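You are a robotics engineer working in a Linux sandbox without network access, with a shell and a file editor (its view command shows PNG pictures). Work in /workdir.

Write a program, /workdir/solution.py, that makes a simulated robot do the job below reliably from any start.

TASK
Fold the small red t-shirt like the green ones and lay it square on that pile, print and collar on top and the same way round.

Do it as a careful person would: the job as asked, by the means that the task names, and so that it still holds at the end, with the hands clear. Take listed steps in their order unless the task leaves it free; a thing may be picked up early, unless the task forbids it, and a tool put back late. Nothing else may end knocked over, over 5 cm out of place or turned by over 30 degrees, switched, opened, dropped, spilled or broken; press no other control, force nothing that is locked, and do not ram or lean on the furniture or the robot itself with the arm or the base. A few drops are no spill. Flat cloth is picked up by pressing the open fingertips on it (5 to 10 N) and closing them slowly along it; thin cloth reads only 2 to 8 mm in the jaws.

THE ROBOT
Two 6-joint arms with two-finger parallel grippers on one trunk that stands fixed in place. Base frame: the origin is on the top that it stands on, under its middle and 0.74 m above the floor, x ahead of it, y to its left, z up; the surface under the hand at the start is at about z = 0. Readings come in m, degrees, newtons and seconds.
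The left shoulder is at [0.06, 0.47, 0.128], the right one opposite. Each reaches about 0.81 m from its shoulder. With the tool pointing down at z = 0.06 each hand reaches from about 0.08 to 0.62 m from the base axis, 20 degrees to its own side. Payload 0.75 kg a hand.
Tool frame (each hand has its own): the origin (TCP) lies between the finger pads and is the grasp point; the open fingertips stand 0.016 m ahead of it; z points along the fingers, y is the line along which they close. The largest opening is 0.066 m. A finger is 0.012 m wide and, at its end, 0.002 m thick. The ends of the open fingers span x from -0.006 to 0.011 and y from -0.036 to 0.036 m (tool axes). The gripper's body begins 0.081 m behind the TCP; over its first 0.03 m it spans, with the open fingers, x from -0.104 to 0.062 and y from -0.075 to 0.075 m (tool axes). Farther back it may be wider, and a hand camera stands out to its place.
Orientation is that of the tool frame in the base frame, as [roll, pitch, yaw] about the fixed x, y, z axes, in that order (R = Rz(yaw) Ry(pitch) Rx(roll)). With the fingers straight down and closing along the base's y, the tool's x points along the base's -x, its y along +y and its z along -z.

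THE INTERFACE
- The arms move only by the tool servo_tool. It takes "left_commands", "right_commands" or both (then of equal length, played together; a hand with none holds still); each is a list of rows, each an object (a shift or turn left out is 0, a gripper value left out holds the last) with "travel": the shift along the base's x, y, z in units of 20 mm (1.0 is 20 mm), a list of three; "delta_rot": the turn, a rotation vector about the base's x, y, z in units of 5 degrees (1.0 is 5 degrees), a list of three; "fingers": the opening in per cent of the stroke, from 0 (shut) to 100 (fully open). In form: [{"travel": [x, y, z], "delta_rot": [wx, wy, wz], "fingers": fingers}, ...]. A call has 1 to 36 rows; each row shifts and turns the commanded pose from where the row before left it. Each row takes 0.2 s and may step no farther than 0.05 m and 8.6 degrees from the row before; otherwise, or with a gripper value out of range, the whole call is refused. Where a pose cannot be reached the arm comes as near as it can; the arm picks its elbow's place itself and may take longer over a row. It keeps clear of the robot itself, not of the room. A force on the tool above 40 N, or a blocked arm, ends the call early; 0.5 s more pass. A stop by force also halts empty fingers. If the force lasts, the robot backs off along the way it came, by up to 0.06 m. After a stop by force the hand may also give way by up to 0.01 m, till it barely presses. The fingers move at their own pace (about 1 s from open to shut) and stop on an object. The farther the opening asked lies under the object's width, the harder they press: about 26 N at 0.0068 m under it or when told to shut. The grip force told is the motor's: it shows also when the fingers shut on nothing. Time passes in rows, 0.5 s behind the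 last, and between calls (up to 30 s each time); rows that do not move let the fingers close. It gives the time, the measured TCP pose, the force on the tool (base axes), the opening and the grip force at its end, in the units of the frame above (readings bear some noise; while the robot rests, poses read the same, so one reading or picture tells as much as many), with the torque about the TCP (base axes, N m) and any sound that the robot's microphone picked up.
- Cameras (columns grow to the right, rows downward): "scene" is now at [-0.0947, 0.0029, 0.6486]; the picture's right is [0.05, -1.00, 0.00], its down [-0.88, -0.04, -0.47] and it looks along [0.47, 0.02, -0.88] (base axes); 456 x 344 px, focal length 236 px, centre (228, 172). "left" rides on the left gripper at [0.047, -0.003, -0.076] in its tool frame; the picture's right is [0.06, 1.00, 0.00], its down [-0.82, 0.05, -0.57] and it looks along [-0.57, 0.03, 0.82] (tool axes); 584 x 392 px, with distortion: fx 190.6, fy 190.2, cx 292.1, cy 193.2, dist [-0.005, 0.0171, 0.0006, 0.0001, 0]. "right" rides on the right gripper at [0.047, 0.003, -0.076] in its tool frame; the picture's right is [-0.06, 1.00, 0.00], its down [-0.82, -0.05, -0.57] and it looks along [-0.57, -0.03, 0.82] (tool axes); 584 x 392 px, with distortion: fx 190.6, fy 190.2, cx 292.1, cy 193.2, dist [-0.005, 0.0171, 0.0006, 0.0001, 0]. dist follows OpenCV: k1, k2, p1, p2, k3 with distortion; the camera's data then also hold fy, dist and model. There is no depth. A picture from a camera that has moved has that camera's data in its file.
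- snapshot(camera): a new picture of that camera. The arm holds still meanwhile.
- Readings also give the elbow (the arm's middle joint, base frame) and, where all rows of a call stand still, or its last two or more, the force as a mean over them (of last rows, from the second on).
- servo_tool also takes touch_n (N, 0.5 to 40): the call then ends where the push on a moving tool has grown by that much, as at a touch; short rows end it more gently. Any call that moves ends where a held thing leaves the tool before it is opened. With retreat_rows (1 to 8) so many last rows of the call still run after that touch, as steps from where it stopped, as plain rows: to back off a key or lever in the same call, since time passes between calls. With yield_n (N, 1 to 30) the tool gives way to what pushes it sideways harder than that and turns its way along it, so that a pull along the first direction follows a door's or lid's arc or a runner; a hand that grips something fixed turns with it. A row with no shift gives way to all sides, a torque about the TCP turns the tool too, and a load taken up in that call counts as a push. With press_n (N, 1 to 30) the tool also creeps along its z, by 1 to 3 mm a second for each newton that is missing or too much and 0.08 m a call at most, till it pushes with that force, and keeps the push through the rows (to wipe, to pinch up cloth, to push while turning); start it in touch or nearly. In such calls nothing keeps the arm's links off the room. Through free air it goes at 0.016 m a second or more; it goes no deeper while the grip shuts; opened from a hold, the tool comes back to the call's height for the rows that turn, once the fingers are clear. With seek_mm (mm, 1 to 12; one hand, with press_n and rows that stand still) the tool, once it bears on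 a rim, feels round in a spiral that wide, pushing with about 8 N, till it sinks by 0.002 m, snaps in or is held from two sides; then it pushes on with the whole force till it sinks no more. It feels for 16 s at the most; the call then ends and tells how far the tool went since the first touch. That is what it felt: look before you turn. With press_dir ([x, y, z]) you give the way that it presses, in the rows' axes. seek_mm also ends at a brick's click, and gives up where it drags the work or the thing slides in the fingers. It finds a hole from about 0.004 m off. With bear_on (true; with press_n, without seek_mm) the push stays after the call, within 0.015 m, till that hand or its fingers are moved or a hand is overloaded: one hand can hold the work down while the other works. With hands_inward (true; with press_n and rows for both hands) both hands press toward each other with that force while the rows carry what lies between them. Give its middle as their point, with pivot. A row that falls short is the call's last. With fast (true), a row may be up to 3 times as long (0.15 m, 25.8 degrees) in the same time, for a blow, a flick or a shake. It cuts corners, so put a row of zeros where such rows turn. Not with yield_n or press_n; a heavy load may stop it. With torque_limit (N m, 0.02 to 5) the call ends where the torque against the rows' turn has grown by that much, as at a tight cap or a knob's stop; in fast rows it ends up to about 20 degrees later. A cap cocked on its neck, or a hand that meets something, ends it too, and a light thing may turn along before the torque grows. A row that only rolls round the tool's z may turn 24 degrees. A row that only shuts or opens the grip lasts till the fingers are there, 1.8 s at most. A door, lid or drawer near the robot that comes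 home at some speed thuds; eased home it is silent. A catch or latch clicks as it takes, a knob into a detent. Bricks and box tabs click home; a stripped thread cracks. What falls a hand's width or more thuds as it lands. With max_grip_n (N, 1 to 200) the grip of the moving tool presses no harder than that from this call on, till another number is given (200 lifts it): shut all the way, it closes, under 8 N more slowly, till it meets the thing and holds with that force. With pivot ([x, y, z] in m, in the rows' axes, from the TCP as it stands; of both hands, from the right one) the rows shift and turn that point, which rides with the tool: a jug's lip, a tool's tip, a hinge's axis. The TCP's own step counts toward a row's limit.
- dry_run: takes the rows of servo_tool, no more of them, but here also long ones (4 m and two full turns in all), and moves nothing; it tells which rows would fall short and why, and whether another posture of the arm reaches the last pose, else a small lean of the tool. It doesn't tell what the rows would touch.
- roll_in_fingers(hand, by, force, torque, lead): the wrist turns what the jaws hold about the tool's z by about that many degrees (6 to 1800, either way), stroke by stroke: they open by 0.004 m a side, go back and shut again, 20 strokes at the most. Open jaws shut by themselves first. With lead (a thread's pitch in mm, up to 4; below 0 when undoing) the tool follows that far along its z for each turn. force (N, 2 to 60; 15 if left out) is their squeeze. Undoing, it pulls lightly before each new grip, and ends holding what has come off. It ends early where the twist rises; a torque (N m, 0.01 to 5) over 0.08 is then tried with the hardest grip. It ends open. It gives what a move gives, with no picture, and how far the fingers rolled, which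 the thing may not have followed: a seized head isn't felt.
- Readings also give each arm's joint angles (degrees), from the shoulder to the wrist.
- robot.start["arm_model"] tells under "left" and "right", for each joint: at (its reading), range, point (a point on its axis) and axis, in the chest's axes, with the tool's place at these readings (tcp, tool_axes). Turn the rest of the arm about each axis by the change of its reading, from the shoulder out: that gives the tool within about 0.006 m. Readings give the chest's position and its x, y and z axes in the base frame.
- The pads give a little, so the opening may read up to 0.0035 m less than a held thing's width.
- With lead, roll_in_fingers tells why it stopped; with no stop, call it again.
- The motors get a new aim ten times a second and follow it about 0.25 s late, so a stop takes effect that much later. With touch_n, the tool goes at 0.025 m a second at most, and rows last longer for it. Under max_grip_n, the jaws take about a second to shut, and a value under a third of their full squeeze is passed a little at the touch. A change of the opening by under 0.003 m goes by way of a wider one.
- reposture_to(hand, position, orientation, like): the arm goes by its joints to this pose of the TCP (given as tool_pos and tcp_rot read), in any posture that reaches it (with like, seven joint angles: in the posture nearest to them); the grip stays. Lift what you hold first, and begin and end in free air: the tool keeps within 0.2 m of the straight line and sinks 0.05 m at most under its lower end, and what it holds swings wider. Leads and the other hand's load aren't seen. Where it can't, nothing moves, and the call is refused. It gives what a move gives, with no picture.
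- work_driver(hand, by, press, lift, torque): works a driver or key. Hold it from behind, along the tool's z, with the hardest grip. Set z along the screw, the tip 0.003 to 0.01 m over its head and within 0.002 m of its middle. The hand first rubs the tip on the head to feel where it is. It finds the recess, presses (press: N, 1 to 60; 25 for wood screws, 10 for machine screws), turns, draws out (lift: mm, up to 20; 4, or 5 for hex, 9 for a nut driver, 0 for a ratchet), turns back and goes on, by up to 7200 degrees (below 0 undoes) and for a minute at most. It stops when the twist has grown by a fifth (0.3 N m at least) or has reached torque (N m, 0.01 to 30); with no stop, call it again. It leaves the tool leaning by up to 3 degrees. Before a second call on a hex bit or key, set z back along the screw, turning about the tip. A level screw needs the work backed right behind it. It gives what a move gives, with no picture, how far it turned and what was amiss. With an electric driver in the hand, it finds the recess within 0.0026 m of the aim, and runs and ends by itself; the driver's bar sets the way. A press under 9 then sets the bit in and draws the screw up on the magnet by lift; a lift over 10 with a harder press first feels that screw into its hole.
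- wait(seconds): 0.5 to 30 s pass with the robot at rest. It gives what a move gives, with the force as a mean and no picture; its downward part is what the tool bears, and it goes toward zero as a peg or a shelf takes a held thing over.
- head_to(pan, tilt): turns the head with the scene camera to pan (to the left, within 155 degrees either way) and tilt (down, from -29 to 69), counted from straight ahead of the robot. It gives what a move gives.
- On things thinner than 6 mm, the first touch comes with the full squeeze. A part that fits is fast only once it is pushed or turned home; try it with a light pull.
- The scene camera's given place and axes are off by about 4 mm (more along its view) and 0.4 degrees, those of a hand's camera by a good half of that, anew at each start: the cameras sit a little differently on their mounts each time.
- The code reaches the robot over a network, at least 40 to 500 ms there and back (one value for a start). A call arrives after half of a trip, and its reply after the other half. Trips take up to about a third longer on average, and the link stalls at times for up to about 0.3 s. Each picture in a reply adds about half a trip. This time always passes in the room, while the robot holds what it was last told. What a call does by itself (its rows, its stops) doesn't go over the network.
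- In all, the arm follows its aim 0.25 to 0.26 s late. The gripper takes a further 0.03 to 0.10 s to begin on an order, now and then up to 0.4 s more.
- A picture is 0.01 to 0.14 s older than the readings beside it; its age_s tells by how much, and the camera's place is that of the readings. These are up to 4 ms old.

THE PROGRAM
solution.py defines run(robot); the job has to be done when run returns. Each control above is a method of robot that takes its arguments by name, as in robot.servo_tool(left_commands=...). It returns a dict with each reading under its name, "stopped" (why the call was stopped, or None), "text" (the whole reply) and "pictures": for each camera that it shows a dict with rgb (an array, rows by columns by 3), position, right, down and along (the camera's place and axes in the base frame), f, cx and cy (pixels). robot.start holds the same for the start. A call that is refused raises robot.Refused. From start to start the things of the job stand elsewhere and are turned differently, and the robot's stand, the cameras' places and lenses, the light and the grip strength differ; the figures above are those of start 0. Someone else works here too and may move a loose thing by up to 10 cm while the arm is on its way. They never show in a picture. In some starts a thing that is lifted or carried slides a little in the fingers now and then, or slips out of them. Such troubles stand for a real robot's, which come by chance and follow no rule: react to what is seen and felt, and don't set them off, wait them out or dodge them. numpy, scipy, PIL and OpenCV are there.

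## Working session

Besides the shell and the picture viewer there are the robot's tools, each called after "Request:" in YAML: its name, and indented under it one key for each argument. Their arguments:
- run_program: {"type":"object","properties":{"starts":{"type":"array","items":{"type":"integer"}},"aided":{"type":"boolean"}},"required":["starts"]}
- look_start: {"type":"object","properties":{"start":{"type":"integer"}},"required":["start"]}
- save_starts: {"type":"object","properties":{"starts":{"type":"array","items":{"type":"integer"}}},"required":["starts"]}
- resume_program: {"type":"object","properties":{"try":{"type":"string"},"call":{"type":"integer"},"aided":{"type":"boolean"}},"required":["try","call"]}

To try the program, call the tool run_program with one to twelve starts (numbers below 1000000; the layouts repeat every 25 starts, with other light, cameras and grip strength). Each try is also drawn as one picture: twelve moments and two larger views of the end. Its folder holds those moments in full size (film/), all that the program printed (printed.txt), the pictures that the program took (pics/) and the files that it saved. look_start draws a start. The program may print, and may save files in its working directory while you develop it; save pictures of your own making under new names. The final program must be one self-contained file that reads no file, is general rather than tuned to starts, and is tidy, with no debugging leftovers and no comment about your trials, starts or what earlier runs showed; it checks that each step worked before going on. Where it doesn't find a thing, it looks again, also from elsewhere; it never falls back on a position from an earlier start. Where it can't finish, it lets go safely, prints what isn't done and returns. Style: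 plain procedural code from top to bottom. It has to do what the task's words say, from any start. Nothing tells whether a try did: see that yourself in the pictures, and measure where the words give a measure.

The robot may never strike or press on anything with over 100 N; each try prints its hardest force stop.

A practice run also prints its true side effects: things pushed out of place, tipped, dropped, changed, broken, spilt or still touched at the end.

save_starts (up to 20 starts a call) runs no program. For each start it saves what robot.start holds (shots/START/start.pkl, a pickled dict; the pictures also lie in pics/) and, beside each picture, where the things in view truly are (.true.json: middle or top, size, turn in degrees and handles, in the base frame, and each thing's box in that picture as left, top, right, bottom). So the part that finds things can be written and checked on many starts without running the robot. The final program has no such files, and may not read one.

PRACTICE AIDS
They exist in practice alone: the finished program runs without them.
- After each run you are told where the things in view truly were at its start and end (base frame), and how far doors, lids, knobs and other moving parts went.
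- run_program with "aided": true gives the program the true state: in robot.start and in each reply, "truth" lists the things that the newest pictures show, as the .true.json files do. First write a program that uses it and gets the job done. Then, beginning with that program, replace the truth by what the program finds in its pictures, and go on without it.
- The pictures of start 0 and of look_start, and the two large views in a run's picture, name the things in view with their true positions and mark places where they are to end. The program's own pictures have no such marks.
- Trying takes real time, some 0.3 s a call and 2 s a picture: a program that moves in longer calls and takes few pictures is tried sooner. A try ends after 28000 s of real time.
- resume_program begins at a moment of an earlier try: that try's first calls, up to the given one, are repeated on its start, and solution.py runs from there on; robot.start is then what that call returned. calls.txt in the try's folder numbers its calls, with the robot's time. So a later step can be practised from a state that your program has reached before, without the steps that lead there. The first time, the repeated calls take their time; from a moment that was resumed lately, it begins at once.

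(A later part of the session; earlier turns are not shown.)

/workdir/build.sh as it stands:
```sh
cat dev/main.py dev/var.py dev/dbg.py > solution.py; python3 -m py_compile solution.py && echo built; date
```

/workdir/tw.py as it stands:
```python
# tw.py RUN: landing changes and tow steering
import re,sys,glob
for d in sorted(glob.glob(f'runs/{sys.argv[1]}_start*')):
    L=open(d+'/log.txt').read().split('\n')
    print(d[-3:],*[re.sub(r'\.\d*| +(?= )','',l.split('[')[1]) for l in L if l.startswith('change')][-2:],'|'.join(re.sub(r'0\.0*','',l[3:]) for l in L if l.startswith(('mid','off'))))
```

Request:
run_program:
  starts: [225,226,227,228,229,230,231,232,233,234,235,237]
  aided: true

```text
start 225: the program ran to its end; ended at 238 s after 136 calls; force stops 0; side effects: none; picture: runs/030_start225/film.png
truly, at the start (base frame, m): small red t-shirt middle [0.392, -0.041, 0.002], its own corners (two of the hem, then the upper outer ends) [[0.232, -0.277, 0.002], [0.117, 0.035, 0.002], [0.412, 0.236, 0.003], [0.587, -0.238, 0.003]], the middle of its top edge [0.582, 0.029, 0.002], 100% lying open; folded green t-shirt middle [0.414, 0.424, 0.031], turned -108.0 degrees; folded green t-shirt middle [0.423, 0.425, 0.01], turned -110.0 degrees
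truly, at the end (base frame, m): small red t-shirt middle [0.395, 0.427, 0.054], its own corners (two of the hem, then the upper outer ends) [[0.499, 0.409, 0.057], [0.47, 0.361, 0.049], [0.443, 0.453, 0.055], [0.375, 0.406, 0.046]], the middle of its top edge [0.495, 0.393, 0.053], 26% lying open; folded green t-shirt middle [0.413, 0.424, 0.031], turned -108.0 degrees; folded green t-shirt middle [0.423, 0.425, 0.01], turned -110.0 degrees; blue work shorts middle [0.325, -0.528, 0.027], its own corners (two of the hem, then the upper outer ends) [[0.363, -0.485, 0.002], [0.236, -0.49, 0.001], [0.296, -0.487, 0.013], [0.325, -0.439, 0.001]], the middle of its top edge [0.184, -0.504, 0.034], 24% lying open; brown sample box right back ear middle [0.351, 0.679, 0.002], turned to 0.0 degrees (shut 90.0, open 0.0); brown sample box right lid wing middle [0.448, 0.69, 0.002], turned to 0.0 degrees (shut 90.0, open 0.0); brown sample box right side middle [0.253, 0.679, 0.002], turned to 0.0 degrees (shut 90.0, open 0.0)
truly, parts that move: brown sample box right back ear turns from 90 (shut) to 0 (open) degrees: 0 at the start, 0 to 0 on the way, 0 at the end; brown sample box right lid wing turns from 90 (shut) to 0 (open) degrees: 0 at the start, 0 to 0 on the way, 0 at the end; brown sample box right side turns from 90 (shut) to 0 (open) degrees: 0 at the start, 0 to 0 on the way, 0 at the end; brown sample box lid turns from 90 (shut) to 0 (open) degrees: 0 at the start, 0 to 0 on the way, 0 at the end; brown sample box lid flap turns from 90 (shut) to 0 (open) degrees: 0 at the start, 0 to 0 on the way, 0 at the end; brown sample box back wall turns from 90 (shut) to 0 (open) degrees: -0 at the start, -0 to -0 on the way, -0 at the end; brown sample box right front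 ear turns from 90 (shut) to 0 (open) degrees: -0 at the start, -0 to -0 on the way, -0 at the end; brown sample box front wall turns from 90 (shut) to 0 (open) degrees: -0 at the start, -0 to -0 on the way, -0 at the end
The shirt lies folded on the pile.

start 226: the program ran to its end; ended at 233 s after 132 calls; force stops 0; side effects: none; picture: runs/030_start226/film.png
truly, at the start (base frame, m): small red t-shirt middle [0.382, -0.046, 0.002], its own corners (two of the hem, then the upper outer ends) [[0.13, -0.18, 0.002], [0.175, 0.15, 0.002], [0.53, 0.189, 0.003], [0.462, -0.311, 0.003]], the middle of its top edge [0.583, -0.073, 0.002], 100% lying open; folded green t-shirt middle [0.315, 0.426, 0.031], turned -99.0 degrees; folded green t-shirt middle [0.324, 0.423, 0.01], turned -102.0 degrees; blue work shorts middle [0.325, -0.528, 0.027], its own corners (two of the hem, then the upper outer ends) [[0.363, -0.485, 0.002], [0.236, -0.49, 0.001], [0.295, -0.488, 0.013], [0.325, -0.439, 0.001]], the middle of its top edge [0.184, -0.504, 0.034], 24% lying open
truly, at the end (base frame, m): small red t-shirt middle [0.302, 0.433, 0.052], its own corners (two of the hem, then the upper outer ends) [[0.405, 0.472, 0.052], [0.385, 0.383, 0.05], [0.339, 0.471, 0.046], [0.319, 0.384, 0.056]], the middle of its top edge [0.416, 0.425, 0.043], 29% lying open; folded green t-shirt middle [0.314, 0.426, 0.031], turned -99.0 degrees; folded green t-shirt middle [0.324, 0.423, 0.01], turned -102.0 degrees; blue work shorts middle [0.325, -0.528, 0.027], its own corners (two of the hem, then the upper outer ends) [[0.363, -0.485, 0.002], [0.236, -0.49, 0.001], [0.295, -0.488, 0.013], [0.325, -0.439, 0.001]], the middle of its top edge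 [0.184, -0.504, 0.034], 24% lying open; brown sample box right back ear middle [0.352, 0.679, 0.002], turned to 0.0 degrees (shut 90.0, open 0.0); brown sample box right lid wing middle [0.449, 0.689, 0.002], turned to 0.0 degrees (shut 90.0, open 0.0); brown sample box right side middle [0.253, 0.679, 0.002], turned to 0.0 degrees (shut 90.0, open 0.0)
truly, parts that move: brown sample box right back ear turns from 90 (shut) to 0 (open) degrees: 0 at the start, 0 to 0 on the way, 0 at the end; brown sample box right lid wing turns from 90 (shut) to 0 (open) degrees: 0 at the start, 0 to 0 on the way, 0 at the end; brown sample box right side turns from 90 (shut) to 0 (open) degrees: 0 at the start, 0 to 0 on the way, 0 at the end; brown sample box right front ear turns from 90 (shut) to 0 (open) degrees: -0 at the start, -0 to -0 on the way, -0 at the end; brown sample box back wall turns from 90 (shut) to 0 (open) degrees: -0 at the start, -0 to -0 on the way, -0 at the end; brown sample box lid turns from 90 (shut) to 0 (open) degrees: 0 at the start, 0 to 0 on the way, 0 at the end; brown sample box front wall turns from 90 (shut) to 0 (open) degrees: -0 at the start, -0 to -0 on the way, -0 at the end; brown sample box inner wall turns from 90 (shut) to 0 (open) degrees: -0 at the start, -0 to -0 on the way, -0 at the end
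The shirt lies folded on the pile.

start 227: the program ran to its end; ended at 180 s after 134 calls; force stops 0; side effects: none; picture: runs/030_start227/film.png
truly, at the start (base frame, m): small red t-shirt middle [0.38, -0.025, 0.002], its own corners (two of the hem, then the upper outer ends) [[0.152, -0.197, 0.002], [0.145, 0.136, 0.002], [0.489, 0.23, 0.003], [0.5, -0.275, 0.003]], the middle of its top edge [0.583, -0.02, 0.002], 100% lying open; folded green t-shirt middle [0.303, 0.406, 0.031], turned -87.0 degrees; folded green t-shirt middle [0.314, 0.412, 0.01], turned -89.0 degrees; blue work shorts middle [0.325, -0.528, 0.027], its own corners (two of the hem, then the upper outer ends) [[0.363, -0.485, 0.002], [0.236, -0.49, 0.001], [0.295, -0.488, 0.013], [0.325, -0.439, 0.001]], the middle of its top edge [0.184, -0.504, 0.034], 24% lying open
truly, at the end (base frame, m): small red t-shirt middle [0.288, 0.408, 0.053], its own corners (two of the hem, then the upper outer ends) [[0.384, 0.469, 0.051], [0.386, 0.389, 0.051], [0.275, 0.38, 0.049], [0.318, 0.382, 0.065]], the middle of its top edge [0.395, 0.414, 0.05], 29% lying open; folded green t-shirt middle [0.303, 0.406, 0.031], turned -87.0 degrees; folded green t-shirt middle [0.314, 0.412, 0.01], turned -89.0 degrees; blue work shorts middle [0.325, -0.528, 0.027], its own corners (two of the hem, then the upper outer ends) [[0.363, -0.485, 0.002], [0.236, -0.49, 0.001], [0.295, -0.488, 0.013], [0.325, -0.439, 0.001]], the middle of its top edge [0.184, -0.504, 0.034], 24% lying open; brown sample box right back ear middle [0.352, 0.679, 0.002], turned to 0.0 degrees (shut 90.0, open 0.0); brown sample box right lid wing middle [0.449, 0.689, 0.002], turned to 0.0 degrees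 (shut 90.0, open 0.0); brown sample box right side middle [0.253, 0.679, 0.002], turned to 0.0 degrees (shut 90.0, open 0.0)
truly, parts that move: brown sample box right back ear turns from 90 (shut) to 0 (open) degrees: 0 at the start, 0 to 0 on the way, 0 at the end; brown sample box right lid wing turns from 90 (shut) to 0 (open) degrees: 0 at the start, 0 to 0 on the way, 0 at the end; brown sample box right side turns from 90 (shut) to 0 (open) degrees: 0 at the start, 0 to 0 on the way, 0 at the end; brown sample box right front ear turns from 90 (shut) to 0 (open) degrees: -0 at the start, -0 to -0 on the way, -0 at the end; brown sample box back wall turns from 90 (shut) to 0 (open) degrees: -0 at the start, -0 to -0 on the way, -0 at the end; brown sample box lid turns from 90 (shut) to 0 (open) degrees: 0 at the start, 0 to 0 on the way, 0 at the end; brown sample box front wall turns from 90 (shut) to 0 (open) degrees: -0 at the start, -0 to -0 on the way, -0 at the end; brown sample box inner wall turns from 90 (shut) to 0 (open) degrees: -0 at the start, -0 to -0 on the way, -0 at the end
The shirt lies folded on the pile.

start 228: the program ran to its end; ended at 203 s after 136 calls; force stops 0; side effects: none; picture: runs/030_start228/film.png
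truly, at the start (base frame, m): small red t-shirt middle [0.416, 0.153, 0.002], its own corners (two of the hem, then the upper outer ends) [[0.175, 0.001, 0.002], [0.195, 0.333, 0.002], [0.546, 0.397, 0.003], [0.515, -0.106, 0.003]], the middle of its top edge [0.619, 0.14, 0.002], 100% lying open; blue work shorts middle [0.325, -0.328, 0.027], its own corners (two of the hem, then the upper outer ends) [[0.363, -0.285, 0.002], [0.236, -0.29, 0.001], [0.295, -0.288, 0.013], [0.325, -0.239, 0.001]], the middle of its top edge [0.184, -0.304, 0.034], 24% lying open; folded green t-shirt middle [0.29, 0.603, 0.031], turned -78.0 degrees; folded green t-shirt middle [0.3, 0.616, 0.01], turned -80.0 degrees
truly, at the end (base frame, m): small red t-shirt middle [0.277, 0.602, 0.053], its own corners (two of the hem, then the upper outer ends) [[0.362, 0.647, 0.049], [0.374, 0.578, 0.05], [0.299, 0.642, 0.053], [0.293, 0.577, 0.046]], the middle of its top edge [0.389, 0.621, 0.043], 29% lying open; blue work shorts middle [0.325, -0.328, 0.027], its own corners (two of the hem, then the upper outer ends) [[0.363, -0.285, 0.002], [0.236, -0.29, 0.001], [0.295, -0.288, 0.013], [0.325, -0.239, 0.001]], the middle of its top edge [0.184, -0.304, 0.034], 24% lying open; folded green t-shirt middle [0.289, 0.603, 0.031], turned -78.0 degrees; folded green t-shirt middle [0.3, 0.616, 0.01], turned -80.0 degrees
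truly, parts that move: brown sample box right lid wing turns from 90 (shut) to 0 (open) degrees: 0 at the start, 0 to 0 on the way, 0 at the end; brown sample box right back ear turns from 90 (shut) to 0 (open) degrees: 0 at the start, 0 to 0 on the way, 0 at the end; brown sample box right side turns from 90 (shut) to 0 (open) degrees: 0 at the start, 0 to 0 on the way, 0 at the end; brown sample box right front ear turns from 90 (shut) to 0 (open) degrees: -0 at the start, -0 to -0 on the way, -0 at the end; brown sample box back wall turns from 90 (shut) to 0 (open) degrees: -0 at the start, -0 to -0 on the way, -0 at the end; brown sample box lid turns from 90 (shut) to 0 (open) degrees: 0 at the start, 0 to 0 on the way, 0 at the end; brown sample box front wall turns from 90 (shut) to 0 (open) degrees: -0 at the start, -0 to -0 on the way, -0 at the end; brown sample box lid flap turns from 90 (shut) to 0 (open) degrees: 0 at the start, 0 to 0 on the way, 0 at the end
The shirt lies folded on the pile.

start 229: the program ran to its end; ended at 254 s after 135 calls; force stops 0; side effects: none; picture: runs/030_start229/film.png
truly, at the start (base frame, m): small red t-shirt middle [0.422, 0.155, 0.002], its own corners (two of the hem, then the upper outer ends) [[0.214, -0.041, 0.002], [0.171, 0.29, 0.002], [0.503, 0.42, 0.003], [0.568, -0.08, 0.003]], the middle of its top edge [0.623, 0.181, 0.002], 100% lying open; blue work shorts middle [0.325, -0.328, 0.027], its own corners (two of the hem, then the upper outer ends) [[0.363, -0.285, 0.002], [0.236, -0.29, 0.001], [0.295, -0.288, 0.013], [0.325, -0.239, 0.001]], the middle of its top edge [0.184, -0.304, 0.034], 24% lying open; folded green t-shirt middle [0.261, 0.639, 0.031], turned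 -102.0 degrees; folded green t-shirt middle [0.27, 0.637, 0.01], turned -104.0 degrees
truly, at the end (base frame, m): small red t-shirt middle [0.255, 0.64, 0.053], its own corners (two of the hem, then the upper outer ends) [[0.354, 0.651, 0.052], [0.326, 0.577, 0.049], [0.295, 0.662, 0.053], [0.268, 0.592, 0.047]], the middle of its top edge [0.368, 0.622, 0.043], 29% lying open; blue work shorts middle [0.325, -0.328, 0.027], its own corners (two of the hem, then the upper outer ends) [[0.363, -0.285, 0.002], [0.236, -0.29, 0.001], [0.295, -0.288, 0.013], [0.325, -0.239, 0.001]], the middle of its top edge [0.184, -0.304, 0.034], 24% lying open; folded green t-shirt middle [0.258, 0.643, 0.031], turned -101.0 degrees; folded green t-shirt middle [0.27, 0.638, 0.01], turned -104.0 degrees
truly, parts that move: brown sample box right back ear turns from 90 (shut) to 0 (open) degrees: 0 at the start, 0 to 0 on the way, 0 at the end; brown sample box right lid wing turns from 90 (shut) to 0 (open) degrees: 0 at the start, 0 to 0 on the way, 0 at the end; brown sample box right side turns from 90 (shut) to 0 (open) degrees: 0 at the start, 0 to 0 on the way, 0 at the end; brown sample box right front ear turns from 90 (shut) to 0 (open) degrees: -0 at the start, -0 to -0 on the way, -0 at the end; brown sample box back wall turns from 90 (shut) to 0 (open) degrees: -0 at the start, -0 to -0 on the way, -0 at the end; brown sample box lid turns from 90 (shut) to 0 (open) degrees: 0 at the start, 0 to 0 on the way, 0 at the end; brown sample box front wall turns from 90 (shut) to 0 (open) degrees: -0 at the start, -0 to -0 on the way, -0 at the end; brown sample box inner wall turns from 90 (shut) to 0 (open) degrees: -0 at the start, -0 to -0 on the way, -0 at the end
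The shirt lies folded on the pile.

start 230: the program ran to its end; ended at 246 s after 134 calls; force stops 0; side effects: none; picture: runs/030_start230/film.png
truly, at the start (base frame, m): small red t-shirt middle [0.412, 0.048, 0.002], its own corners (two of the hem, then the upper outer ends) [[0.149, -0.062, 0.002], [0.224, 0.262, 0.002], [0.58, 0.268, 0.003], [0.467, -0.224, 0.003]], the middle of its top edge [0.61, 0.002, 0.002], 100% lying open; folded green t-shirt middle [0.295, 0.535, 0.031], turned -79.0 degrees; folded green t-shirt middle [0.306, 0.547, 0.01], turned -82.0 degrees
truly, at the end (base frame, m): small red t-shirt middle [0.275, 0.522, 0.054], its own corners (two of the hem, then the upper outer ends) [[0.369, 0.546, 0.057], [0.372, 0.488, 0.051], [0.297, 0.565, 0.058], [0.256, 0.531, 0.052]], the middle of its top edge [0.384, 0.532, 0.046], 26% lying open; blue work shorts middle [0.325, -0.428, 0.027], its own corners (two of the hem, then the upper outer ends) [[0.363, -0.385, 0.002], [0.236, -0.39, 0.001], [0.296, -0.387, 0.013], [0.325, -0.339, 0.001]], the middle of its top edge [0.184, -0.404, 0.034], 24% lying open; folded green t-shirt middle [0.295, 0.535, 0.031], turned -79.0 degrees; folded green t-shirt middle [0.306, 0.547, 0.01], turned -82.0 degrees
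truly, parts that move: brown sample box right lid wing turns from 90 (shut) to 0 (open) degrees: 0 at the start, 0 to 0 on the way, 0 at the end; brown sample box right back ear turns from 90 (shut) to 0 (open) degrees: 0 at the start, 0 to 0 on the way, 0 at the end; brown sample box right side turns from 90 (shut) to 0 (open) degrees: 0 at the start, 0 to 0 on the way, 0 at the end; brown sample box right front ear turns from 90 (shut) to 0 (open) degrees: -0 at the start, -0 to -0 on the way, -0 at the end; brown sample box back wall turns from 90 (shut) to 0 (open) degrees: -0 at the start, -0 to -0 on the way, -0 at the end; brown sample box lid turns from 90 (shut) to 0 (open) degrees: 0 at the start, 0 to 0 on the way, 0 at the end; brown sample box front wall turns from 90 (shut) to 0 (open) degrees: -0 at the start, -0 to -0 on the way, -0 at the end; brown sample box lid flap turns from 90 (shut) to 0 (open) degrees: 0 at the start, 0 to 0 on the way, 0 at the end
The shirt lies folded on the pile.

start 231: the program ran to its end; ended at 203 s after 136 calls; force stops 0; side effects: none; picture: runs/030_start231/film.png
truly, at the start (base frame, m): small red t-shirt middle [0.414, -0.04, 0.002], its own corners (two of the hem, then the upper outer ends) [[0.219, -0.248, 0.002], [0.155, 0.079, 0.002], [0.478, 0.23, 0.003], [0.575, -0.265, 0.003]], the middle of its top edge [0.613, -0.001, 0.002], 100% lying open; folded green t-shirt middle [0.316, 0.422, 0.031], turned -94.0 degrees; folded green t-shirt middle [0.326, 0.421, 0.01], turned -97.0 degrees
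truly, at the end (base frame, m): small red t-shirt middle [0.303, 0.422, 0.054], its own corners (two of the hem, then the upper outer ends) [[0.396, 0.435, 0.051], [0.383, 0.378, 0.051], [0.344, 0.462, 0.057], [0.295, 0.404, 0.046]], the middle of its top edge [0.413, 0.408, 0.045], 27% lying open; folded green t-shirt middle [0.316, 0.422, 0.031], turned -94.0 degrees; folded green t-shirt middle [0.326, 0.421, 0.01], turned -97.0 degrees; blue work shorts middle [0.325, -0.528, 0.027], its own corners (two of the hem, then the upper outer ends) [[0.363, -0.485, 0.002], [0.236, -0.49, 0.001], [0.296, -0.487, 0.013], [0.325, -0.439, 0.001]], the middle of its top edge [0.184, -0.504, 0.034], 24% lying open; brown sample box right back ear middle [0.351, 0.679, 0.002], turned to 0.0 degrees (shut 90.0, open 0.0); brown sample box right lid wing middle [0.448, 0.69, 0.002], turned to 0.0 degrees (shut 90.0, open 0.0); brown sample box right side middle [0.253, 0.679, 0.002], turned to 0.0 degrees (shut 90.0, open 0.0)
truly, parts that move: brown sample box right back ear turns from 90 (shut) to 0 (open) degrees: 0 at the start, 0 to 0 on the way, 0 at the end; brown sample box right lid wing turns from 90 (shut) to 0 (open) degrees: 0 at the start, 0 to 0 on the way, 0 at the end; brown sample box right side turns from 90 (shut) to 0 (open) degrees: 0 at the start, 0 to 0 on the way, 0 at the end; brown sample box right front ear turns from 90 (shut) to 0 (open) degrees: -0 at the start, -0 to -0 on the way, -0 at the end; brown sample box back wall turns from 90 (shut) to 0 (open) degrees: -0 at the start, -0 to -0 on the way, -0 at the end; brown sample box lid turns from 90 (shut) to 0 (open) degrees: 0 at the start, 0 to 0 on the way, 0 at the end; brown sample box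 front wall turns from 90 (shut) to 0 (open) degrees: -0 at the start, -0 to -0 on the way, -0 at the end; brown sample box lid flap turns from 90 (shut) to 0 (open) degrees: 0 at the start, 0 to 0 on the way, 0 at the end
The shirt lies folded on the pile.

start 232: the program ran to its end; ended at 212 s after 135 calls; force stops 0; side effects: none; picture: runs/030_start232/film.png
truly, at the start (base frame, m): small red t-shirt middle [0.439, 0.158, 0.002], its own corners (two of the hem, then the upper outer ends) [[0.227, -0.033, 0.002], [0.191, 0.298, 0.002], [0.526, 0.421, 0.003], [0.58, -0.081, 0.003]], the middle of its top edge [0.641, 0.18, 0.002], 100% lying open; blue work shorts middle [0.325, -0.328, 0.027], its own corners (two of the hem, then the upper outer ends) [[0.363, -0.285, 0.002], [0.236, -0.29, 0.001], [0.295, -0.288, 0.013], [0.325, -0.239, 0.001]], the middle of its top edge [0.184, -0.304, 0.034], 24% lying open; folded green t-shirt middle [0.294, 0.633, 0.031], turned -87.0 degrees; folded green t-shirt middle [0.306, 0.639, 0.01], turned -89.0 degrees
truly, at the end (base frame, m): small red t-shirt middle [0.28, 0.625, 0.054], its own corners (two of the hem, then the upper outer ends) [[0.378, 0.666, 0.051], [0.383, 0.599, 0.052], [0.312, 0.66, 0.062], [0.237, 0.613, 0.047]], the middle of its top edge [0.39, 0.631, 0.049], 27% lying open; blue work shorts middle [0.325, -0.328, 0.027], its own corners (two of the hem, then the upper outer ends) [[0.363, -0.285, 0.002], [0.236, -0.29, 0.001], [0.295, -0.288, 0.013], [0.325, -0.239, 0.001]], the middle of its top edge [0.184, -0.304, 0.034], 24% lying open; folded green t-shirt middle [0.294, 0.633, 0.031], turned -87.0 degrees; folded green t-shirt middle [0.306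, 0.639, 0.01], turned -89.0 degrees
truly, parts that move: brown sample box right lid wing turns from 90 (shut) to 0 (open) degrees: 0 at the start, 0 to 0 on the way, 0 at the end; brown sample box right back ear turns from 90 (shut) to 0 (open) degrees: 0 at the start, 0 to 0 on the way, 0 at the end; brown sample box right side turns from 90 (shut) to 0 (open) degrees: 0 at the start, 0 to 0 on the way, 0 at the end; brown sample box right front ear turns from 90 (shut) to 0 (open) degrees: -0 at the start, -0 to -0 on the way, -0 at the end; brown sample box back wall turns from 90 (shut) to 0 (open) degrees: -0 at the start, -0 to -0 on the way, -0 at the end; brown sample box lid turns from 90 (shut) to 0 (open) degrees: 0 at the start, 0 to 0 on the way, 0 at the end; brown sample box front wall turns from 90 (shut) to 0 (open) degrees: -0 at the start, -0 to -0 on the way, -0 at the end; brown sample box inner wall turns from 90 (shut) to 0 (open) degrees: -0 at the start, -0 to -0 on the way, -0 at the end
The shirt lies folded on the pile.

start 233: the program ran to its end; ended at 204 s after 149 calls; force stops 0; side effects: none; picture: runs/030_start233/film.png
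truly, at the start (base frame, m): small red t-shirt middle [0.417, 0.003, 0.002], its own corners (two of the hem, then the upper outer ends) [[0.239, -0.221, 0.002], [0.149, 0.1, 0.002], [0.459, 0.277, 0.003], [0.596, -0.209, 0.003]], the middle of its top edge [0.612, 0.058, 0.002], 100% lying open; folded green t-shirt middle [0.298, 0.4, 0.031], turned -120.0 degrees; folded green t-shirt middle [0.307, 0.403, 0.01], turned -122.0 degrees; blue work shorts middle [0.325, -0.528, 0.027], its own corners (two of the hem, then the upper outer ends) [[0.363, -0.485, 0.002], [0.236, -0.49, 0.001], [0.295, -0.488, 0.013], [0.325, -0.439, 0.001]], the middle of its top edge [0.184, -0.504, 0.034], 24% lying open
truly, at the end (base frame, m): small red t-shirt middle [0.291, 0.403, 0.053], its own corners (two of the hem, then the upper outer ends) [[0.385, 0.406, 0.05], [0.353, 0.334, 0.051], [0.317, 0.429, 0.047], [0.302, 0.344, 0.055]], the middle of its top edge [0.386, 0.338, 0.043], 29% lying open; folded green t-shirt middle [0.298, 0.401, 0.031], turned -119.0 degrees; blue work shorts middle [0.325, -0.528, 0.027], its own corners (two of the hem, then the upper outer ends) [[0.363, -0.485, 0.002], [0.236, -0.49, 0.001], [0.295, -0.488, 0.013], [0.325, -0.439, 0.001]], the middle of its top edge [0.184, -0.504, 0.034], 24% lying open; folded green t-shirt middle [0.307, 0.403, 0.01], turned -122.0 degrees; brown sample box right back ear middle [0.352, 0.679, 0.002], turned to 0.0 degrees (shut 90.0, open 0.0); brown sample box right lid wing middle [0.449, 0.689, 0.002], turned to 0.0 degrees (shut 90.0, open 0.0); brown sample box right side middle [0.253, 0.679, 0.002], turned to 0.0 degrees (shut 90.0, open 0.0)
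truly, parts that move: brown sample box right back ear turns from 90 (shut) to 0 (open) degrees: 0 at the start, 0 to 0 on the way, 0 at the end; brown sample box right lid wing turns from 90 (shut) to 0 (open) degrees: 0 at the start, 0 to 0 on the way, 0 at the end; brown sample box right side turns from 90 (shut) to 0 (open) degrees: 0 at the start, 0 to 0 on the way, 0 at the end; brown sample box right front ear turns from 90 (shut) to 0 (open) degrees: -0 at the start, -0 to -0 on the way, -0 at the end; brown sample box back wall turns from 90 (shut) to 0 (open) degrees: -0 at the start, -0 to -0 on the way, -0 at the end; brown sample box lid turns from 90 (shut) to 0 (open) degrees: 0 at the start, 0 to 0 on the way, 0 at the end; brown sample box front wall turns from 90 (shut) to 0 (open) degrees: -0 at the start, -0 to -0 on the way, -0 at the end; brown sample box wall top turns from 90 (shut) to 0 (open) degrees: -0 at the start, -0 to -0 on the way, -0 at the end
The shirt lies folded on the pile.

start 234: the program ran to its end; ended at 216 s after 132 calls; force stops 0; side effects: none; picture: runs/030_start234/film.png
truly, at the start (base frame, m): small red t-shirt middle [0.341, -0.077, 0.002], its own corners (two of the hem, then the upper outer ends) [[0.103, -0.235, 0.002], [0.116, 0.098, 0.002], [0.464, 0.17, 0.002], [0.446, -0.334, 0.003]], the middle of its top edge [0.544, -0.085, 0.002], 100% lying open; folded green t-shirt middle [0.304, 0.318, 0.031], turned -92.0 degrees; folded green t-shirt middle [0.314, 0.319, 0.01], turned -94.0 degrees
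truly, at the end (base frame, m): small red t-shirt middle [0.292, 0.321, 0.053], its own corners (two of the hem, then the upper outer ends) [[0.388, 0.374, 0.056], [0.388, 0.303, 0.051], [0.333, 0.36, 0.046], [0.317, 0.275, 0.056]], the middle of its top edge [0.399, 0.317, 0.05], 27% lying open; folded green t-shirt middle [0.304, 0.318, 0.031], turned -91.0 degrees; folded green t-shirt middle [0.314, 0.319, 0.01], turned -94.0 degrees; blue work shorts middle [0.325, -0.578, 0.027], its own corners (two of the hem, then the upper outer ends) [[0.363, -0.535, 0.002], [0.236, -0.54, 0.001], [0.296, -0.537, 0.013], [0.325, -0.489, 0.001]], the middle of its top edge [0.184, -0.554, 0.034], 24% lying open; brown sample box right back ear middle [0.351, 0.629, 0.002], turned to 0.0 degrees (shut 90.0, open 0.0); brown sample box right lid wing middle [0.448, 0.64, 0.002], turned to 0.0 degrees (shut 90.0, open 0.0); brown sample box right side middle [0.253, 0.629, 0.002], turned to 0.0 degrees (shut 90.0, open 0.0); brown sample box right front ear middle [0.153, 0.629, 0.002], turned to -0.0 degrees (shut 90.0, open 0.0)
truly, parts that move: brown sample box right back ear turns from 90 (shut) to 0 (open) degrees: 0 at the start, 0 to 0 on the way, 0 at the end; brown sample box right lid wing turns from 90 (shut) to 0 (open) degrees: 0 at the start, 0 to 0 on the way, 0 at the end; brown sample box right side turns from 90 (shut) to 0 (open) degrees: 0 at the start, 0 to 0 on the way, 0 at the end; brown sample box right front ear turns from 90 (shut) to 0 (open) degrees: -0 at the start, -0 to -0 on the way, -0 at the end; brown sample box back wall turns from 90 (shut) to 0 (open) degrees: -0 at the start, -0 to -0 on the way, -0 at the end; brown sample box front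 wall turns from 90 (shut) to 0 (open) degrees: -0 at the start, -0 to -0 on the way, -0 at the end; brown sample box lid turns from 90 (shut) to 0 (open) degrees: 0 at the start, 0 to 0 on the way, 0 at the end; brown sample box inner wall turns from 90 (shut) to 0 (open) degrees: -0 at the start, -0 to -0 on the way, -0 at the end
The shirt lies folded on the pile.

start 235: the program ran to its end; ended at 210 s after 144 calls; force stops 0; side effects: none; picture: runs/030_start235/film.png
truly, at the start (base frame, m): small red t-shirt middle [0.341, -0.033, 0.002], its own corners (two of the hem, then the upper outer ends) [[0.148, -0.243, 0.002], [0.08, 0.083, 0.002], [0.402, 0.238, 0.003], [0.505, -0.256, 0.003]], the middle of its top edge [0.539, 0.009, 0.002], 100% lying open; folded green t-shirt middle [0.371, 0.443, 0.031], turned -82.0 degrees; folded green t-shirt middle [0.382, 0.453, 0.01], turned -85.0 degrees; blue work shorts middle [0.325, -0.528, 0.027], its own corners (two of the hem, then the upper outer ends) [[0.363, -0.485, 0.002], [0.236, -0.49, 0.001], [0.296, -0.487, 0.013], [0.325, -0.439, 0.001]], the middle of its top edge [0.184, -0.504, 0.034], 24% lying open
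truly, at the end (base frame, m): small red t-shirt middle [0.358, 0.44, 0.054], its own corners (two of the hem, then the upper outer ends) [[0.43, 0.489, 0.049], [0.442, 0.419, 0.051], [0.351, 0.431, 0.046], [0.398, 0.4, 0.061]], the middle of its top edge [0.475, 0.452, 0.043], 28% lying open; folded green t-shirt middle [0.371, 0.444, 0.031], turned -82.0 degrees; folded green t-shirt middle [0.382, 0.453, 0.01], turned -85.0 degrees; blue work shorts middle [0.325, -0.528, 0.027], its own corners (two of the hem, then the upper outer ends) [[0.363, -0.485, 0.002], [0.236, -0.49, 0.001], [0.296, -0.487, 0.013], [0.325, -0.439, 0.001]], the middle of its top edge [0.184, -0.504, 0.034], 24% lying open; brown sample box right back ear middle [0.351, 0.679, 0.002], turned to 0.0 degrees (shut 90.0, open 0.0); brown sample box right lid wing middle [0.448, 0.69, 0.002], turned to 0.0 degrees (shut 90.0, open 0.0); brown sample box right side middle [0.253, 0.679, 0.002], turned to 0.0 degrees (shut 90.0, open 0.0)
truly, parts that move: brown sample box right back ear turns from 90 (shut) to 0 (open) degrees: 0 at the start, 0 to 0 on the way, 0 at the end; brown sample box right lid wing turns from 90 (shut) to 0 (open) degrees: 0 at the start, 0 to 0 on the way, 0 at the end; brown sample box right side turns from 90 (shut) to 0 (open) degrees: 0 at the start, 0 to 0 on the way, 0 at the end; brown sample box lid turns from 90 (shut) to 0 (open) degrees: 0 at the start, 0 to 0 on the way, 0 at the end; brown sample box right front ear turns from 90 (shut) to 0 (open) degrees: -0 at the start, -0 to -0 on the way, -0 at the end; brown sample box lid flap turns from 90 (shut) to 0 (open) degrees: 0 at the start, 0 to 0 on the way, 0 at the end; brown sample box back wall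 turns from 90 (shut) to 0 (open) degrees: -0 at the start, -0 to -0 on the way, -0 at the end; brown sample box front wall turns from 90 (shut) to 0 (open) degrees: -0 at the start, -0 to -0 on the way, -0 at the end
The shirt lies folded on the pile.

start 237: the program ran to its end; ended at 252 s after 159 calls; force stops 0; side effects: none; picture: runs/030_start237/film.png
truly, at the start (base frame, m): small red t-shirt middle [0.378, 0.023, 0.002], its own corners (two of the hem, then the upper outer ends) [[0.166, -0.168, 0.002], [0.13, 0.163, 0.002], [0.464, 0.286, 0.002], [0.52, -0.216, 0.003]], the middle of its top edge [0.58, 0.045, 0.002], 100% lying open; folded green t-shirt middle [0.335, 0.409, 0.031], turned -117.0 degrees; folded green t-shirt middle [0.343, 0.413, 0.01], turned -120.0 degrees
truly, at the end (base frame, m): small red t-shirt middle [0.334, 0.41, 0.052], its own corners (two of the hem, then the upper outer ends) [[0.428, 0.408, 0.055], [0.402, 0.339, 0.049], [0.378, 0.41, 0.047], [0.341, 0.357, 0.055]], the middle of its top edge [0.436, 0.365, 0.043], 30% lying open; folded green t-shirt middle [0.334, 0.411, 0.031], turned -117.0 degrees; folded green t-shirt middle [0.343, 0.413, 0.01], turned -120.0 degrees; blue work shorts middle [0.325, -0.528, 0.027], its own corners (two of the hem, then the upper outer ends) [[0.363, -0.485, 0.002], [0.236, -0.49, 0.001], [0.296, -0.487, 0.013], [0.325, -0.439, 0.001]], the middle of its top edge [0.184, -0.504, 0.034], 24% lying open; brown sample box right back ear middle [0.351, 0.679, 0.002], turned to 0.0 degrees (shut 90.0, open 0.0); brown sample box right lid wing middle [0.448, 0.69, 0.002], turned to 0.0 degrees (shut 90.0, open 0.0); brown sample box right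 side middle [0.253, 0.679, 0.002], turned to 0.0 degrees (shut 90.0, open 0.0)
truly, parts that move: brown sample box right back ear turns from 90 (shut) to 0 (open) degrees: 0 at the start, 0 to 0 on the way, 0 at the end; brown sample box right lid wing turns from 90 (shut) to 0 (open) degrees: 0 at the start, 0 to 0 on the way, 0 at the end; brown sample box right side turns from 90 (shut) to 0 (open) degrees: 0 at the start, 0 to 0 on the way, 0 at the end; brown sample box right front ear turns from 90 (shut) to 0 (open) degrees: -0 at the start, -0 to -0 on the way, -0 at the end; brown sample box back wall turns from 90 (shut) to 0 (open) degrees: -0 at the start, -0 to -0 on the way, -0 at the end; brown sample box lid turns from 90 (shut) to 0 (open) degrees: 0 at the start, 0 to 0 on the way, 0 at the end; brown sample box lid flap turns from 90 (shut) to 0 (open) degrees: 0 at the start, 0 to 0 on the way, 0 at the end; brown sample box front wall turns from 90 (shut) to 0 (open) degrees: -0 at the start, -0 to -0 on the way, -0 at the end
The shirt lies folded on the pile.
```

```bash
cd /workdir && python3 ev.py 030 | cut -c1-170; python3 iv.py 4 030; grep -c ARC runs/030_*/log.txt | tr '\n' ' '
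```

```text
s225 #87  ang  -6.4 L 192 W 177/189 skew   3 neck 202, -0 hem 192, -4 top 37 z 13
s225 #131 ang -21.6 L 197 W 170/183 skew   2 neck 201,  6 hem 194,-11 top 76 z 54 | dang -3.6 near   7  -5 left  -7 -13 right  13  -7 neck -27, -4
s226 #83  ang   2.4 L 202 W 188/177 skew  -2 neck 209,  3 hem 182, 10 top 36 z 11
s226 #127 ang  -8.3 L 195 W 184/200 skew  -6 neck 209, 13 hem 188, -1 top 75 z 52 | dang  0.7 near   2  11 left  -3   8 right   2  -4 neck -14, 15
s227 #86  ang   3.2 L 190 W 192/186 skew  -7 neck 203, -6 hem 187, 21 top 37 z 13
s227 #129 ang   4.3 L 196 W 188/192 skew  -3 neck 201, -3 hem 192, 16 top 80 z 53 | dang  1.3 near   2  10 left   1   8 right   3   5 neck -22,  3
s228 #86  ang   1.7 L 203 W 188/176 skew  -4 neck 212,-11 hem 183,  8 top 38 z 12
s228 #131 ang  13.9 L 201 W 183/178 skew   7 neck 208, -9 hem 186, -3 top 77 z 53 | dang  1.9 near   8   7 left  -4   0 right   2  11 neck -13, -3
s229 #85  ang  -1.8 L 204 W 195/170 skew   3 neck 210,  4 hem 183, -9 top 34 z 12
s229 #130 ang -10.5 L 203 W 192/172 skew   5 neck 212,  3 hem 186,-13 top 74 z 53 | dang  0.5 near  16  13 left  -3 -11 right  -6   6 neck  -3,  0
   GREEN MOVED [-0.003  0.004  0.   ] 1.0
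s230 #86  ang  -3.6 L 197 W 174/178 skew  -6 neck 208,  5 hem 184, -9 top 46 z 14
s230 #129 ang   3.1 L 197 W 165/176 skew   5 neck 201,  6 hem 186,-14 top 82 z 54 | dang -7.9 near  16 -12 left -11 -32 right  15 -18 neck -28,-20
s231 #87  ang  -0.3 L 194 W 185/181 skew   7 neck 207,-13 hem 180,  3 top 39 z 13
s231 #131 ang  -5.3 L 194 W 181/185 skew   1 neck 206, -1 hem 183, -4 top 78 z 54 | dang -1.3 near   9   4 left  -6  -8 right   3  -4 neck -17, -7
s232 #87  ang   2.0 L 189 W 176/200 skew -14 neck 201, -0 hem 188,  3 top 37 z 14
s232 #130 ang   4.1 L 189 W 171/199 skew  -7 neck 200, -2 hem 190,  2 top 78 z 54 | dang  1.1 near   5  15 left -18   0 right   1 -10 neck -19, -7
s233 #90  ang   0.3 L 210 W 182/164 skew -13 neck 215, -2 hem 179, 25 top 32 z 12
s233 #144 ang -27.2 L 197 W 178/194 skew  10 neck 214,-18 hem 184, 21 top 72 z 53 | dang  1.8 near  10   6 left  -6   7 right   4   3 neck  -7,-12
s234 #85  ang   3.0 L 192 W 176/202 skew  -7 neck 206,-15 hem 187, 30 top 36 z 12
s234 #127 ang   1.2 L 191 W 167/201 skew   1 neck 201, -9 hem 191, 22 top 77 z 53 | dang  2.2 near   5  11 left  -9  15 right  13   3 neck -19,  1
s235 #95  ang  -3.6 L 199 W 180/167 skew  -6 neck 211,  6 hem 173, 12 top 44 z 15
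s235 #139 ang   6.5 L 207 W 179/158 skew   5 neck 214, -1 hem 175,  6 top 76 z 54 | dang -1.5 near  10   0 left  -5 -21 right   6  10 neck -10, -7
s237 #88  ang   5.0 L 205 W 190/193 skew  -9 neck 212,  5 hem 185,  4 top 32 z 12
s237 #154 ang -27.1 L 199 W 183/199 skew  -0 neck 211,  6 hem 188, -2 top 74 z 52 | dang -0.1 near  15  15 left  -4   4 right   3  -6 neck  -3,  5
   GREEN MOVED [-0.001  0.002  0.   ] 0.0
runs/030_start225/log.txt:3 runs/030_start226/log.txt:3 runs/030_start227/log.txt:3 runs/030_start228/log.txt:3 runs/030_start229/log.txt:3 runs/030_start230/log.txt:3 runs/030_start231/log.txt:3 runs/030_start232/log.txt:3 runs/030_start233/log.txt:3 runs/030_start234/log.txt:3 runs/030_start235/log.txt:3 runs/030_start237/log.txt:3 
```

View /workdir/pics/m.png

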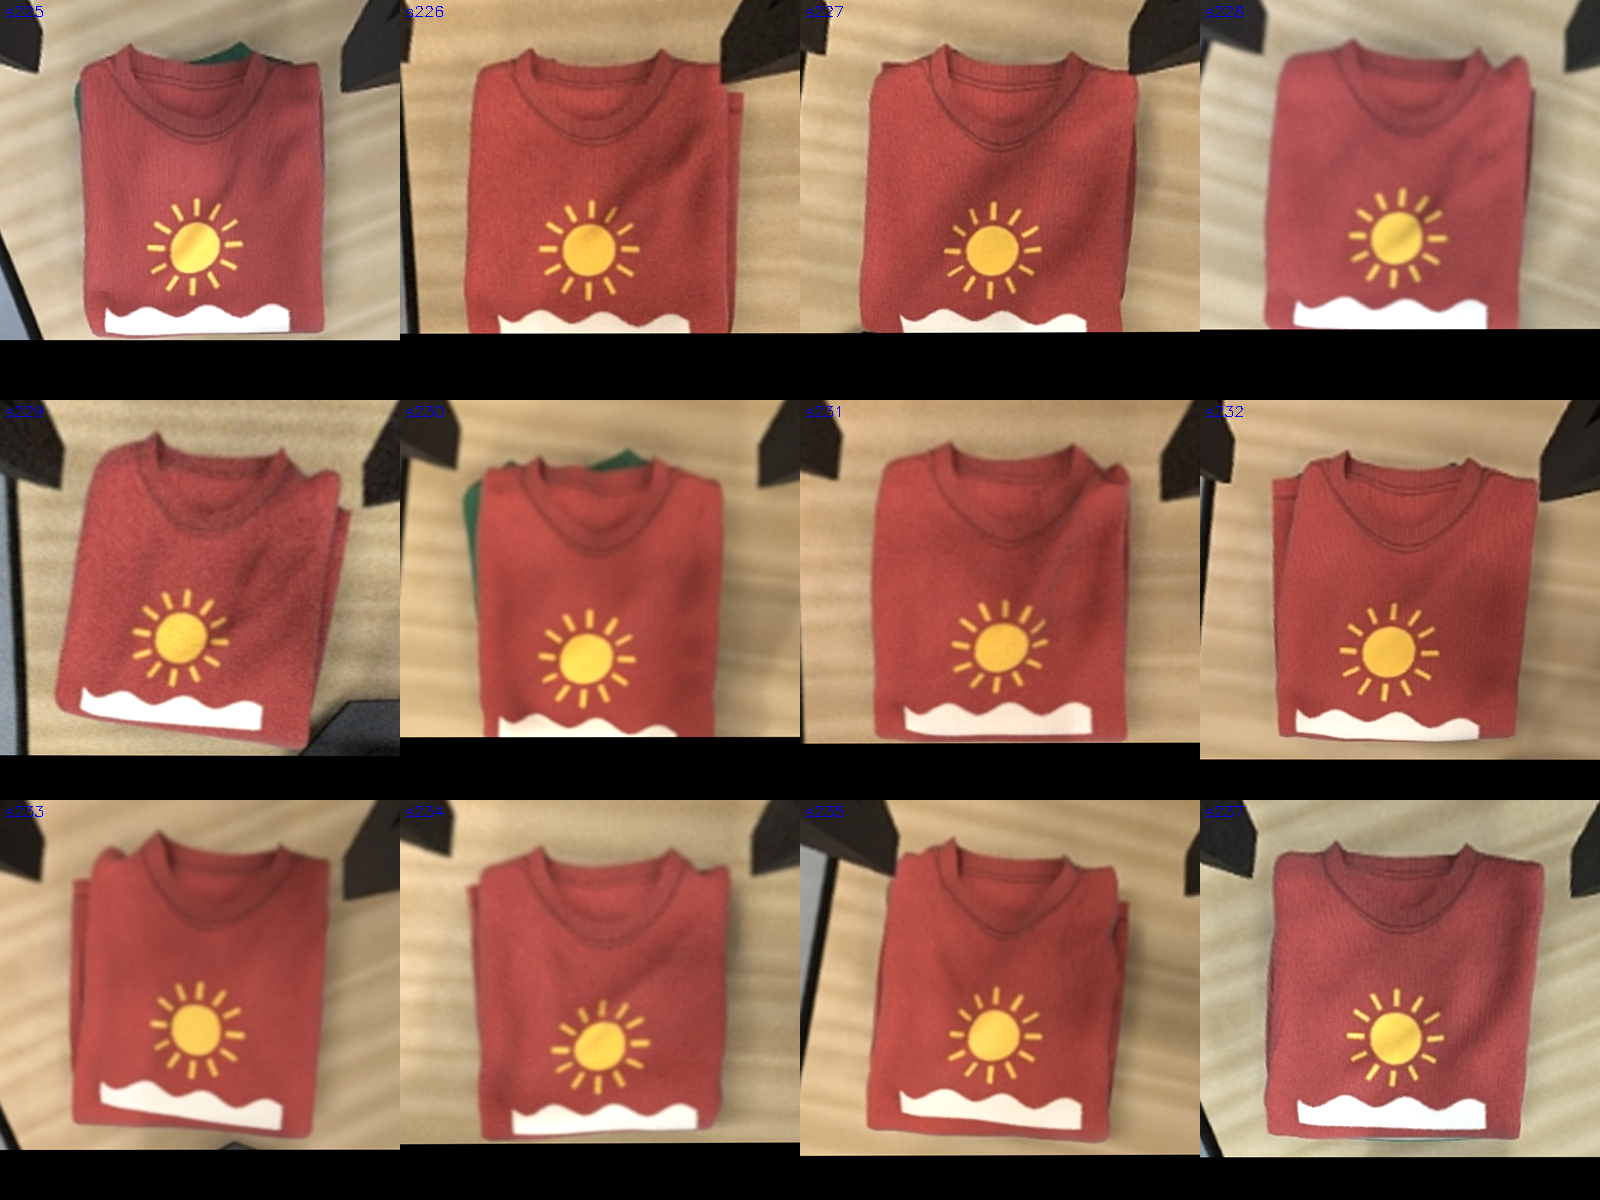

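```bash
cd /workdir && sh build.sh; python3 tw.py 030; grep -E '^(mid|gap|off|END|PILE|PACK|PINCH|corner_error)' runs/030_start230/log.txt; for s in 233 235 237; do echo $s $(grep -E '^(PINCH|HELD|tow stop)' runs/030_start$s/log.txt | tr '\n' ' '); done; cat ev.py
```

```text
built
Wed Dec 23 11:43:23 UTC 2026
225  11 0| 2 -22| -6 -26| -7 -15| [ 5 -     93] 12
226  -6 0| 3 11| 2 5| -2 1| [     -3 -3] 3
227  2 0| - -4| -3 -4| -7 3| [-    -1 -28] 3
228  14 0| 3 -29| -8 -35| -7 -18| [-2 -1 -3 ] 4
229  1 0| 2 -1| 1 -4| 2 -6| [-2 -1 -67] 7
230  1 0| 1 -21| -5 -23| -4 -13| [4 12 117] 21
231  6 0| 4 -12| -2 -19| -6 -14| [3 1 1 ] 3
232  -2 0| 5 4| -2 -6|  -2| [2 4    ] 4
233  -1 0| 5 1| 1 -8| -3 -1| [        6] 1
234  1 0| 3 -3| -2 -1| -9 -5| [-2 -3 -21] 5
235  33 0| 7 -35| -4 -35| -8 -26| [1 4 62] 9
237  5 0| 3 -9| -2 -15| -2 -1| [-4 -    -1 ] 4
PILE [0.295 0.538] ang 10.4 {'length': 0.207, 'width': 0.174}
PINCH [2.2, 2.2] of [48, 39] 0
PINCH [4.6, 3.5] of [45, 40] 0
PINCH [5.1, 1.8] of [43, 39] 0
PACK [0.514 0.01 ] ang -2.6 {'length': 0.219, 'width': 0.181, 'base': 0.0}
PILE [0.295 0.539] ang 10.1 {'length': 0.206, 'width': 0.174}
PACK [0.596 0.358] ang 7.6 {'length': 0.212, 'width': 0.179, 'base': 0.0}
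PILE [0.295 0.539] ang 10.3 {'length': 0.206, 'width': 0.174}
corner_error [38.4  7.9  0. ]
PINCH [7.0] of [47] 0
mid 0.01 0
mid 0.001 -0.021
mid -0.005 -0.023
mid -0.004 -0.013
gap 0.027 -0.011 5.6
gap 0.009 -0.014 4.0
END [0.292 0.526] ang 3.6 {'length': 0.202, 'width': 0.191, 'base': 0.042}
off [0.004 0.012 0.117] 0.021
233 PINCH [2.6, 2.2] of [45, 42] 0 PINCH [5.8, 2.6] of [52, 40] 0 PINCH [6.4, 6.4] of [42, 41] 0 PINCH [8.0] of [42] 0
235 PINCH [2.7, 2.0] of [48, 38] 0 PINCH [4.8, 2.7] of [50, 41] 0 PINCH [3.4, 3.4] of [40, 42] 0 PINCH [7.5] of [44] 0
237 PINCH [5.4, 3.2] of [48, 38] 0 PINCH [1.8, 2.2] of [50, 38] 0 PINCH [5.4, 6.5] of [41, 49] 0 PINCH [6.8] of [42] 0
# ev.py RUN [all]: true shape of the pack (mm) through a run
import sys,glob,pickle,numpy as np
def shape(T,g=None):
    r=[t for t in T if 'red' in t['name']]
    if not r or r[0]['lies_open']>0.4: return None
    r=r[0]; C=np.array(r['corners'])[:,:2]; n=np.array(r['neck'][:2]); m=C.mean(0)
    a=(n-m)/np.linalg.norm(n-m); c=np.array([-a[1],a[0]])
    Q=[C[np.argmax((C-m)@(u*a+v*c))] for u,v in((-1,1),(-1,-1),(1,-1),(1,1))]  # NL NR FR FL
    a=Q[2]+Q[3]-Q[0]-Q[1]; L=np.linalg.norm(a)/2; a/=2*L; c=np.array([-a[1],a[0]])
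    H=np.array(r['own_corners'])[:2,:2]; near=(Q[0]+Q[1])/2
    s='ang %5.1f L %3.0f W %3.0f/%3.0f skew %3.0f neck %3.0f,%3.0f hem %3.0f,%3.0f top %2.0f z %2.0f'%(np.degrees(np.arctan2(a[1],a[0])),*(1e3*np.array([L,(Q[0]-Q[1])@c,(Q[3]-Q[2])@c,(Q[0]-Q[1])@a,(n-near)@a,(n-m)@c,(H.mean(0)-near)@a,(H.mean(0)-n)@c,r['top_z'],r['centre'][2]])))
    if g and r['centre'][2]>0.04:
        y=np.radians(g['yaw']+90); ga=np.array([np.cos(y),np.sin(y)]); gc=np.array([-ga[1],ga[0]]); o=np.array(g['centre'][:2])
        s+=' | dang %4.1f near %3.0f %3.0f left %3.0f %3.0f right %3.0f %3.0f neck %3.0f,%3.0f'%(np.degrees(np.arctan2(a@gc,a@ga)),*(1e3*np.array([(Q[0]-o)@ga+.1145,(Q[1]-o)@ga+.1145,(Q[0]-o)@gc-.0945,(Q[3]-o)@gc-.0945,(Q[1]-o)@gc+.0945,(Q[2]-o)@gc+.0945,(n-o)@ga-.1145,(n-o)@gc])))
    return s
if __name__=='__main__':
  for d in sorted(glob.glob(f'runs/{sys.argv[1]}_start*'),key=lambda s:int(s.split('start')[-1])):
    R=pickle.load(open(d+'/rec.pkl','rb')); g=g0=None; out=[]
    for r in R:
        if r[1]!='scene' or not r[4]: continue
        G=[t for t in r[4] if 'green' in t['name'] and t['centre'][2]>0.025]
        if G: g=G[0]; g0=g0 or g
        s=shape(r[4],g)
        if s and r[3]['left_tool_pos'][2]>0.27 and not (out and out[-1][1][:50]==s[:50]): out.append((r[0],s))
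    for n,s in (out if len(sys.argv)>2 else out[:1]+out[1:][-1:]): print('s%-2s #%-3d'%(d.split('start')[-1],n),s)
    if g and np.abs(np.subtract(g['centre'],g0['centre'])).max()>0.002: print('   GREEN MOVED',np.subtract(g['centre'],g0['centre']).round(3),g['yaw']-g0['yaw'])
```

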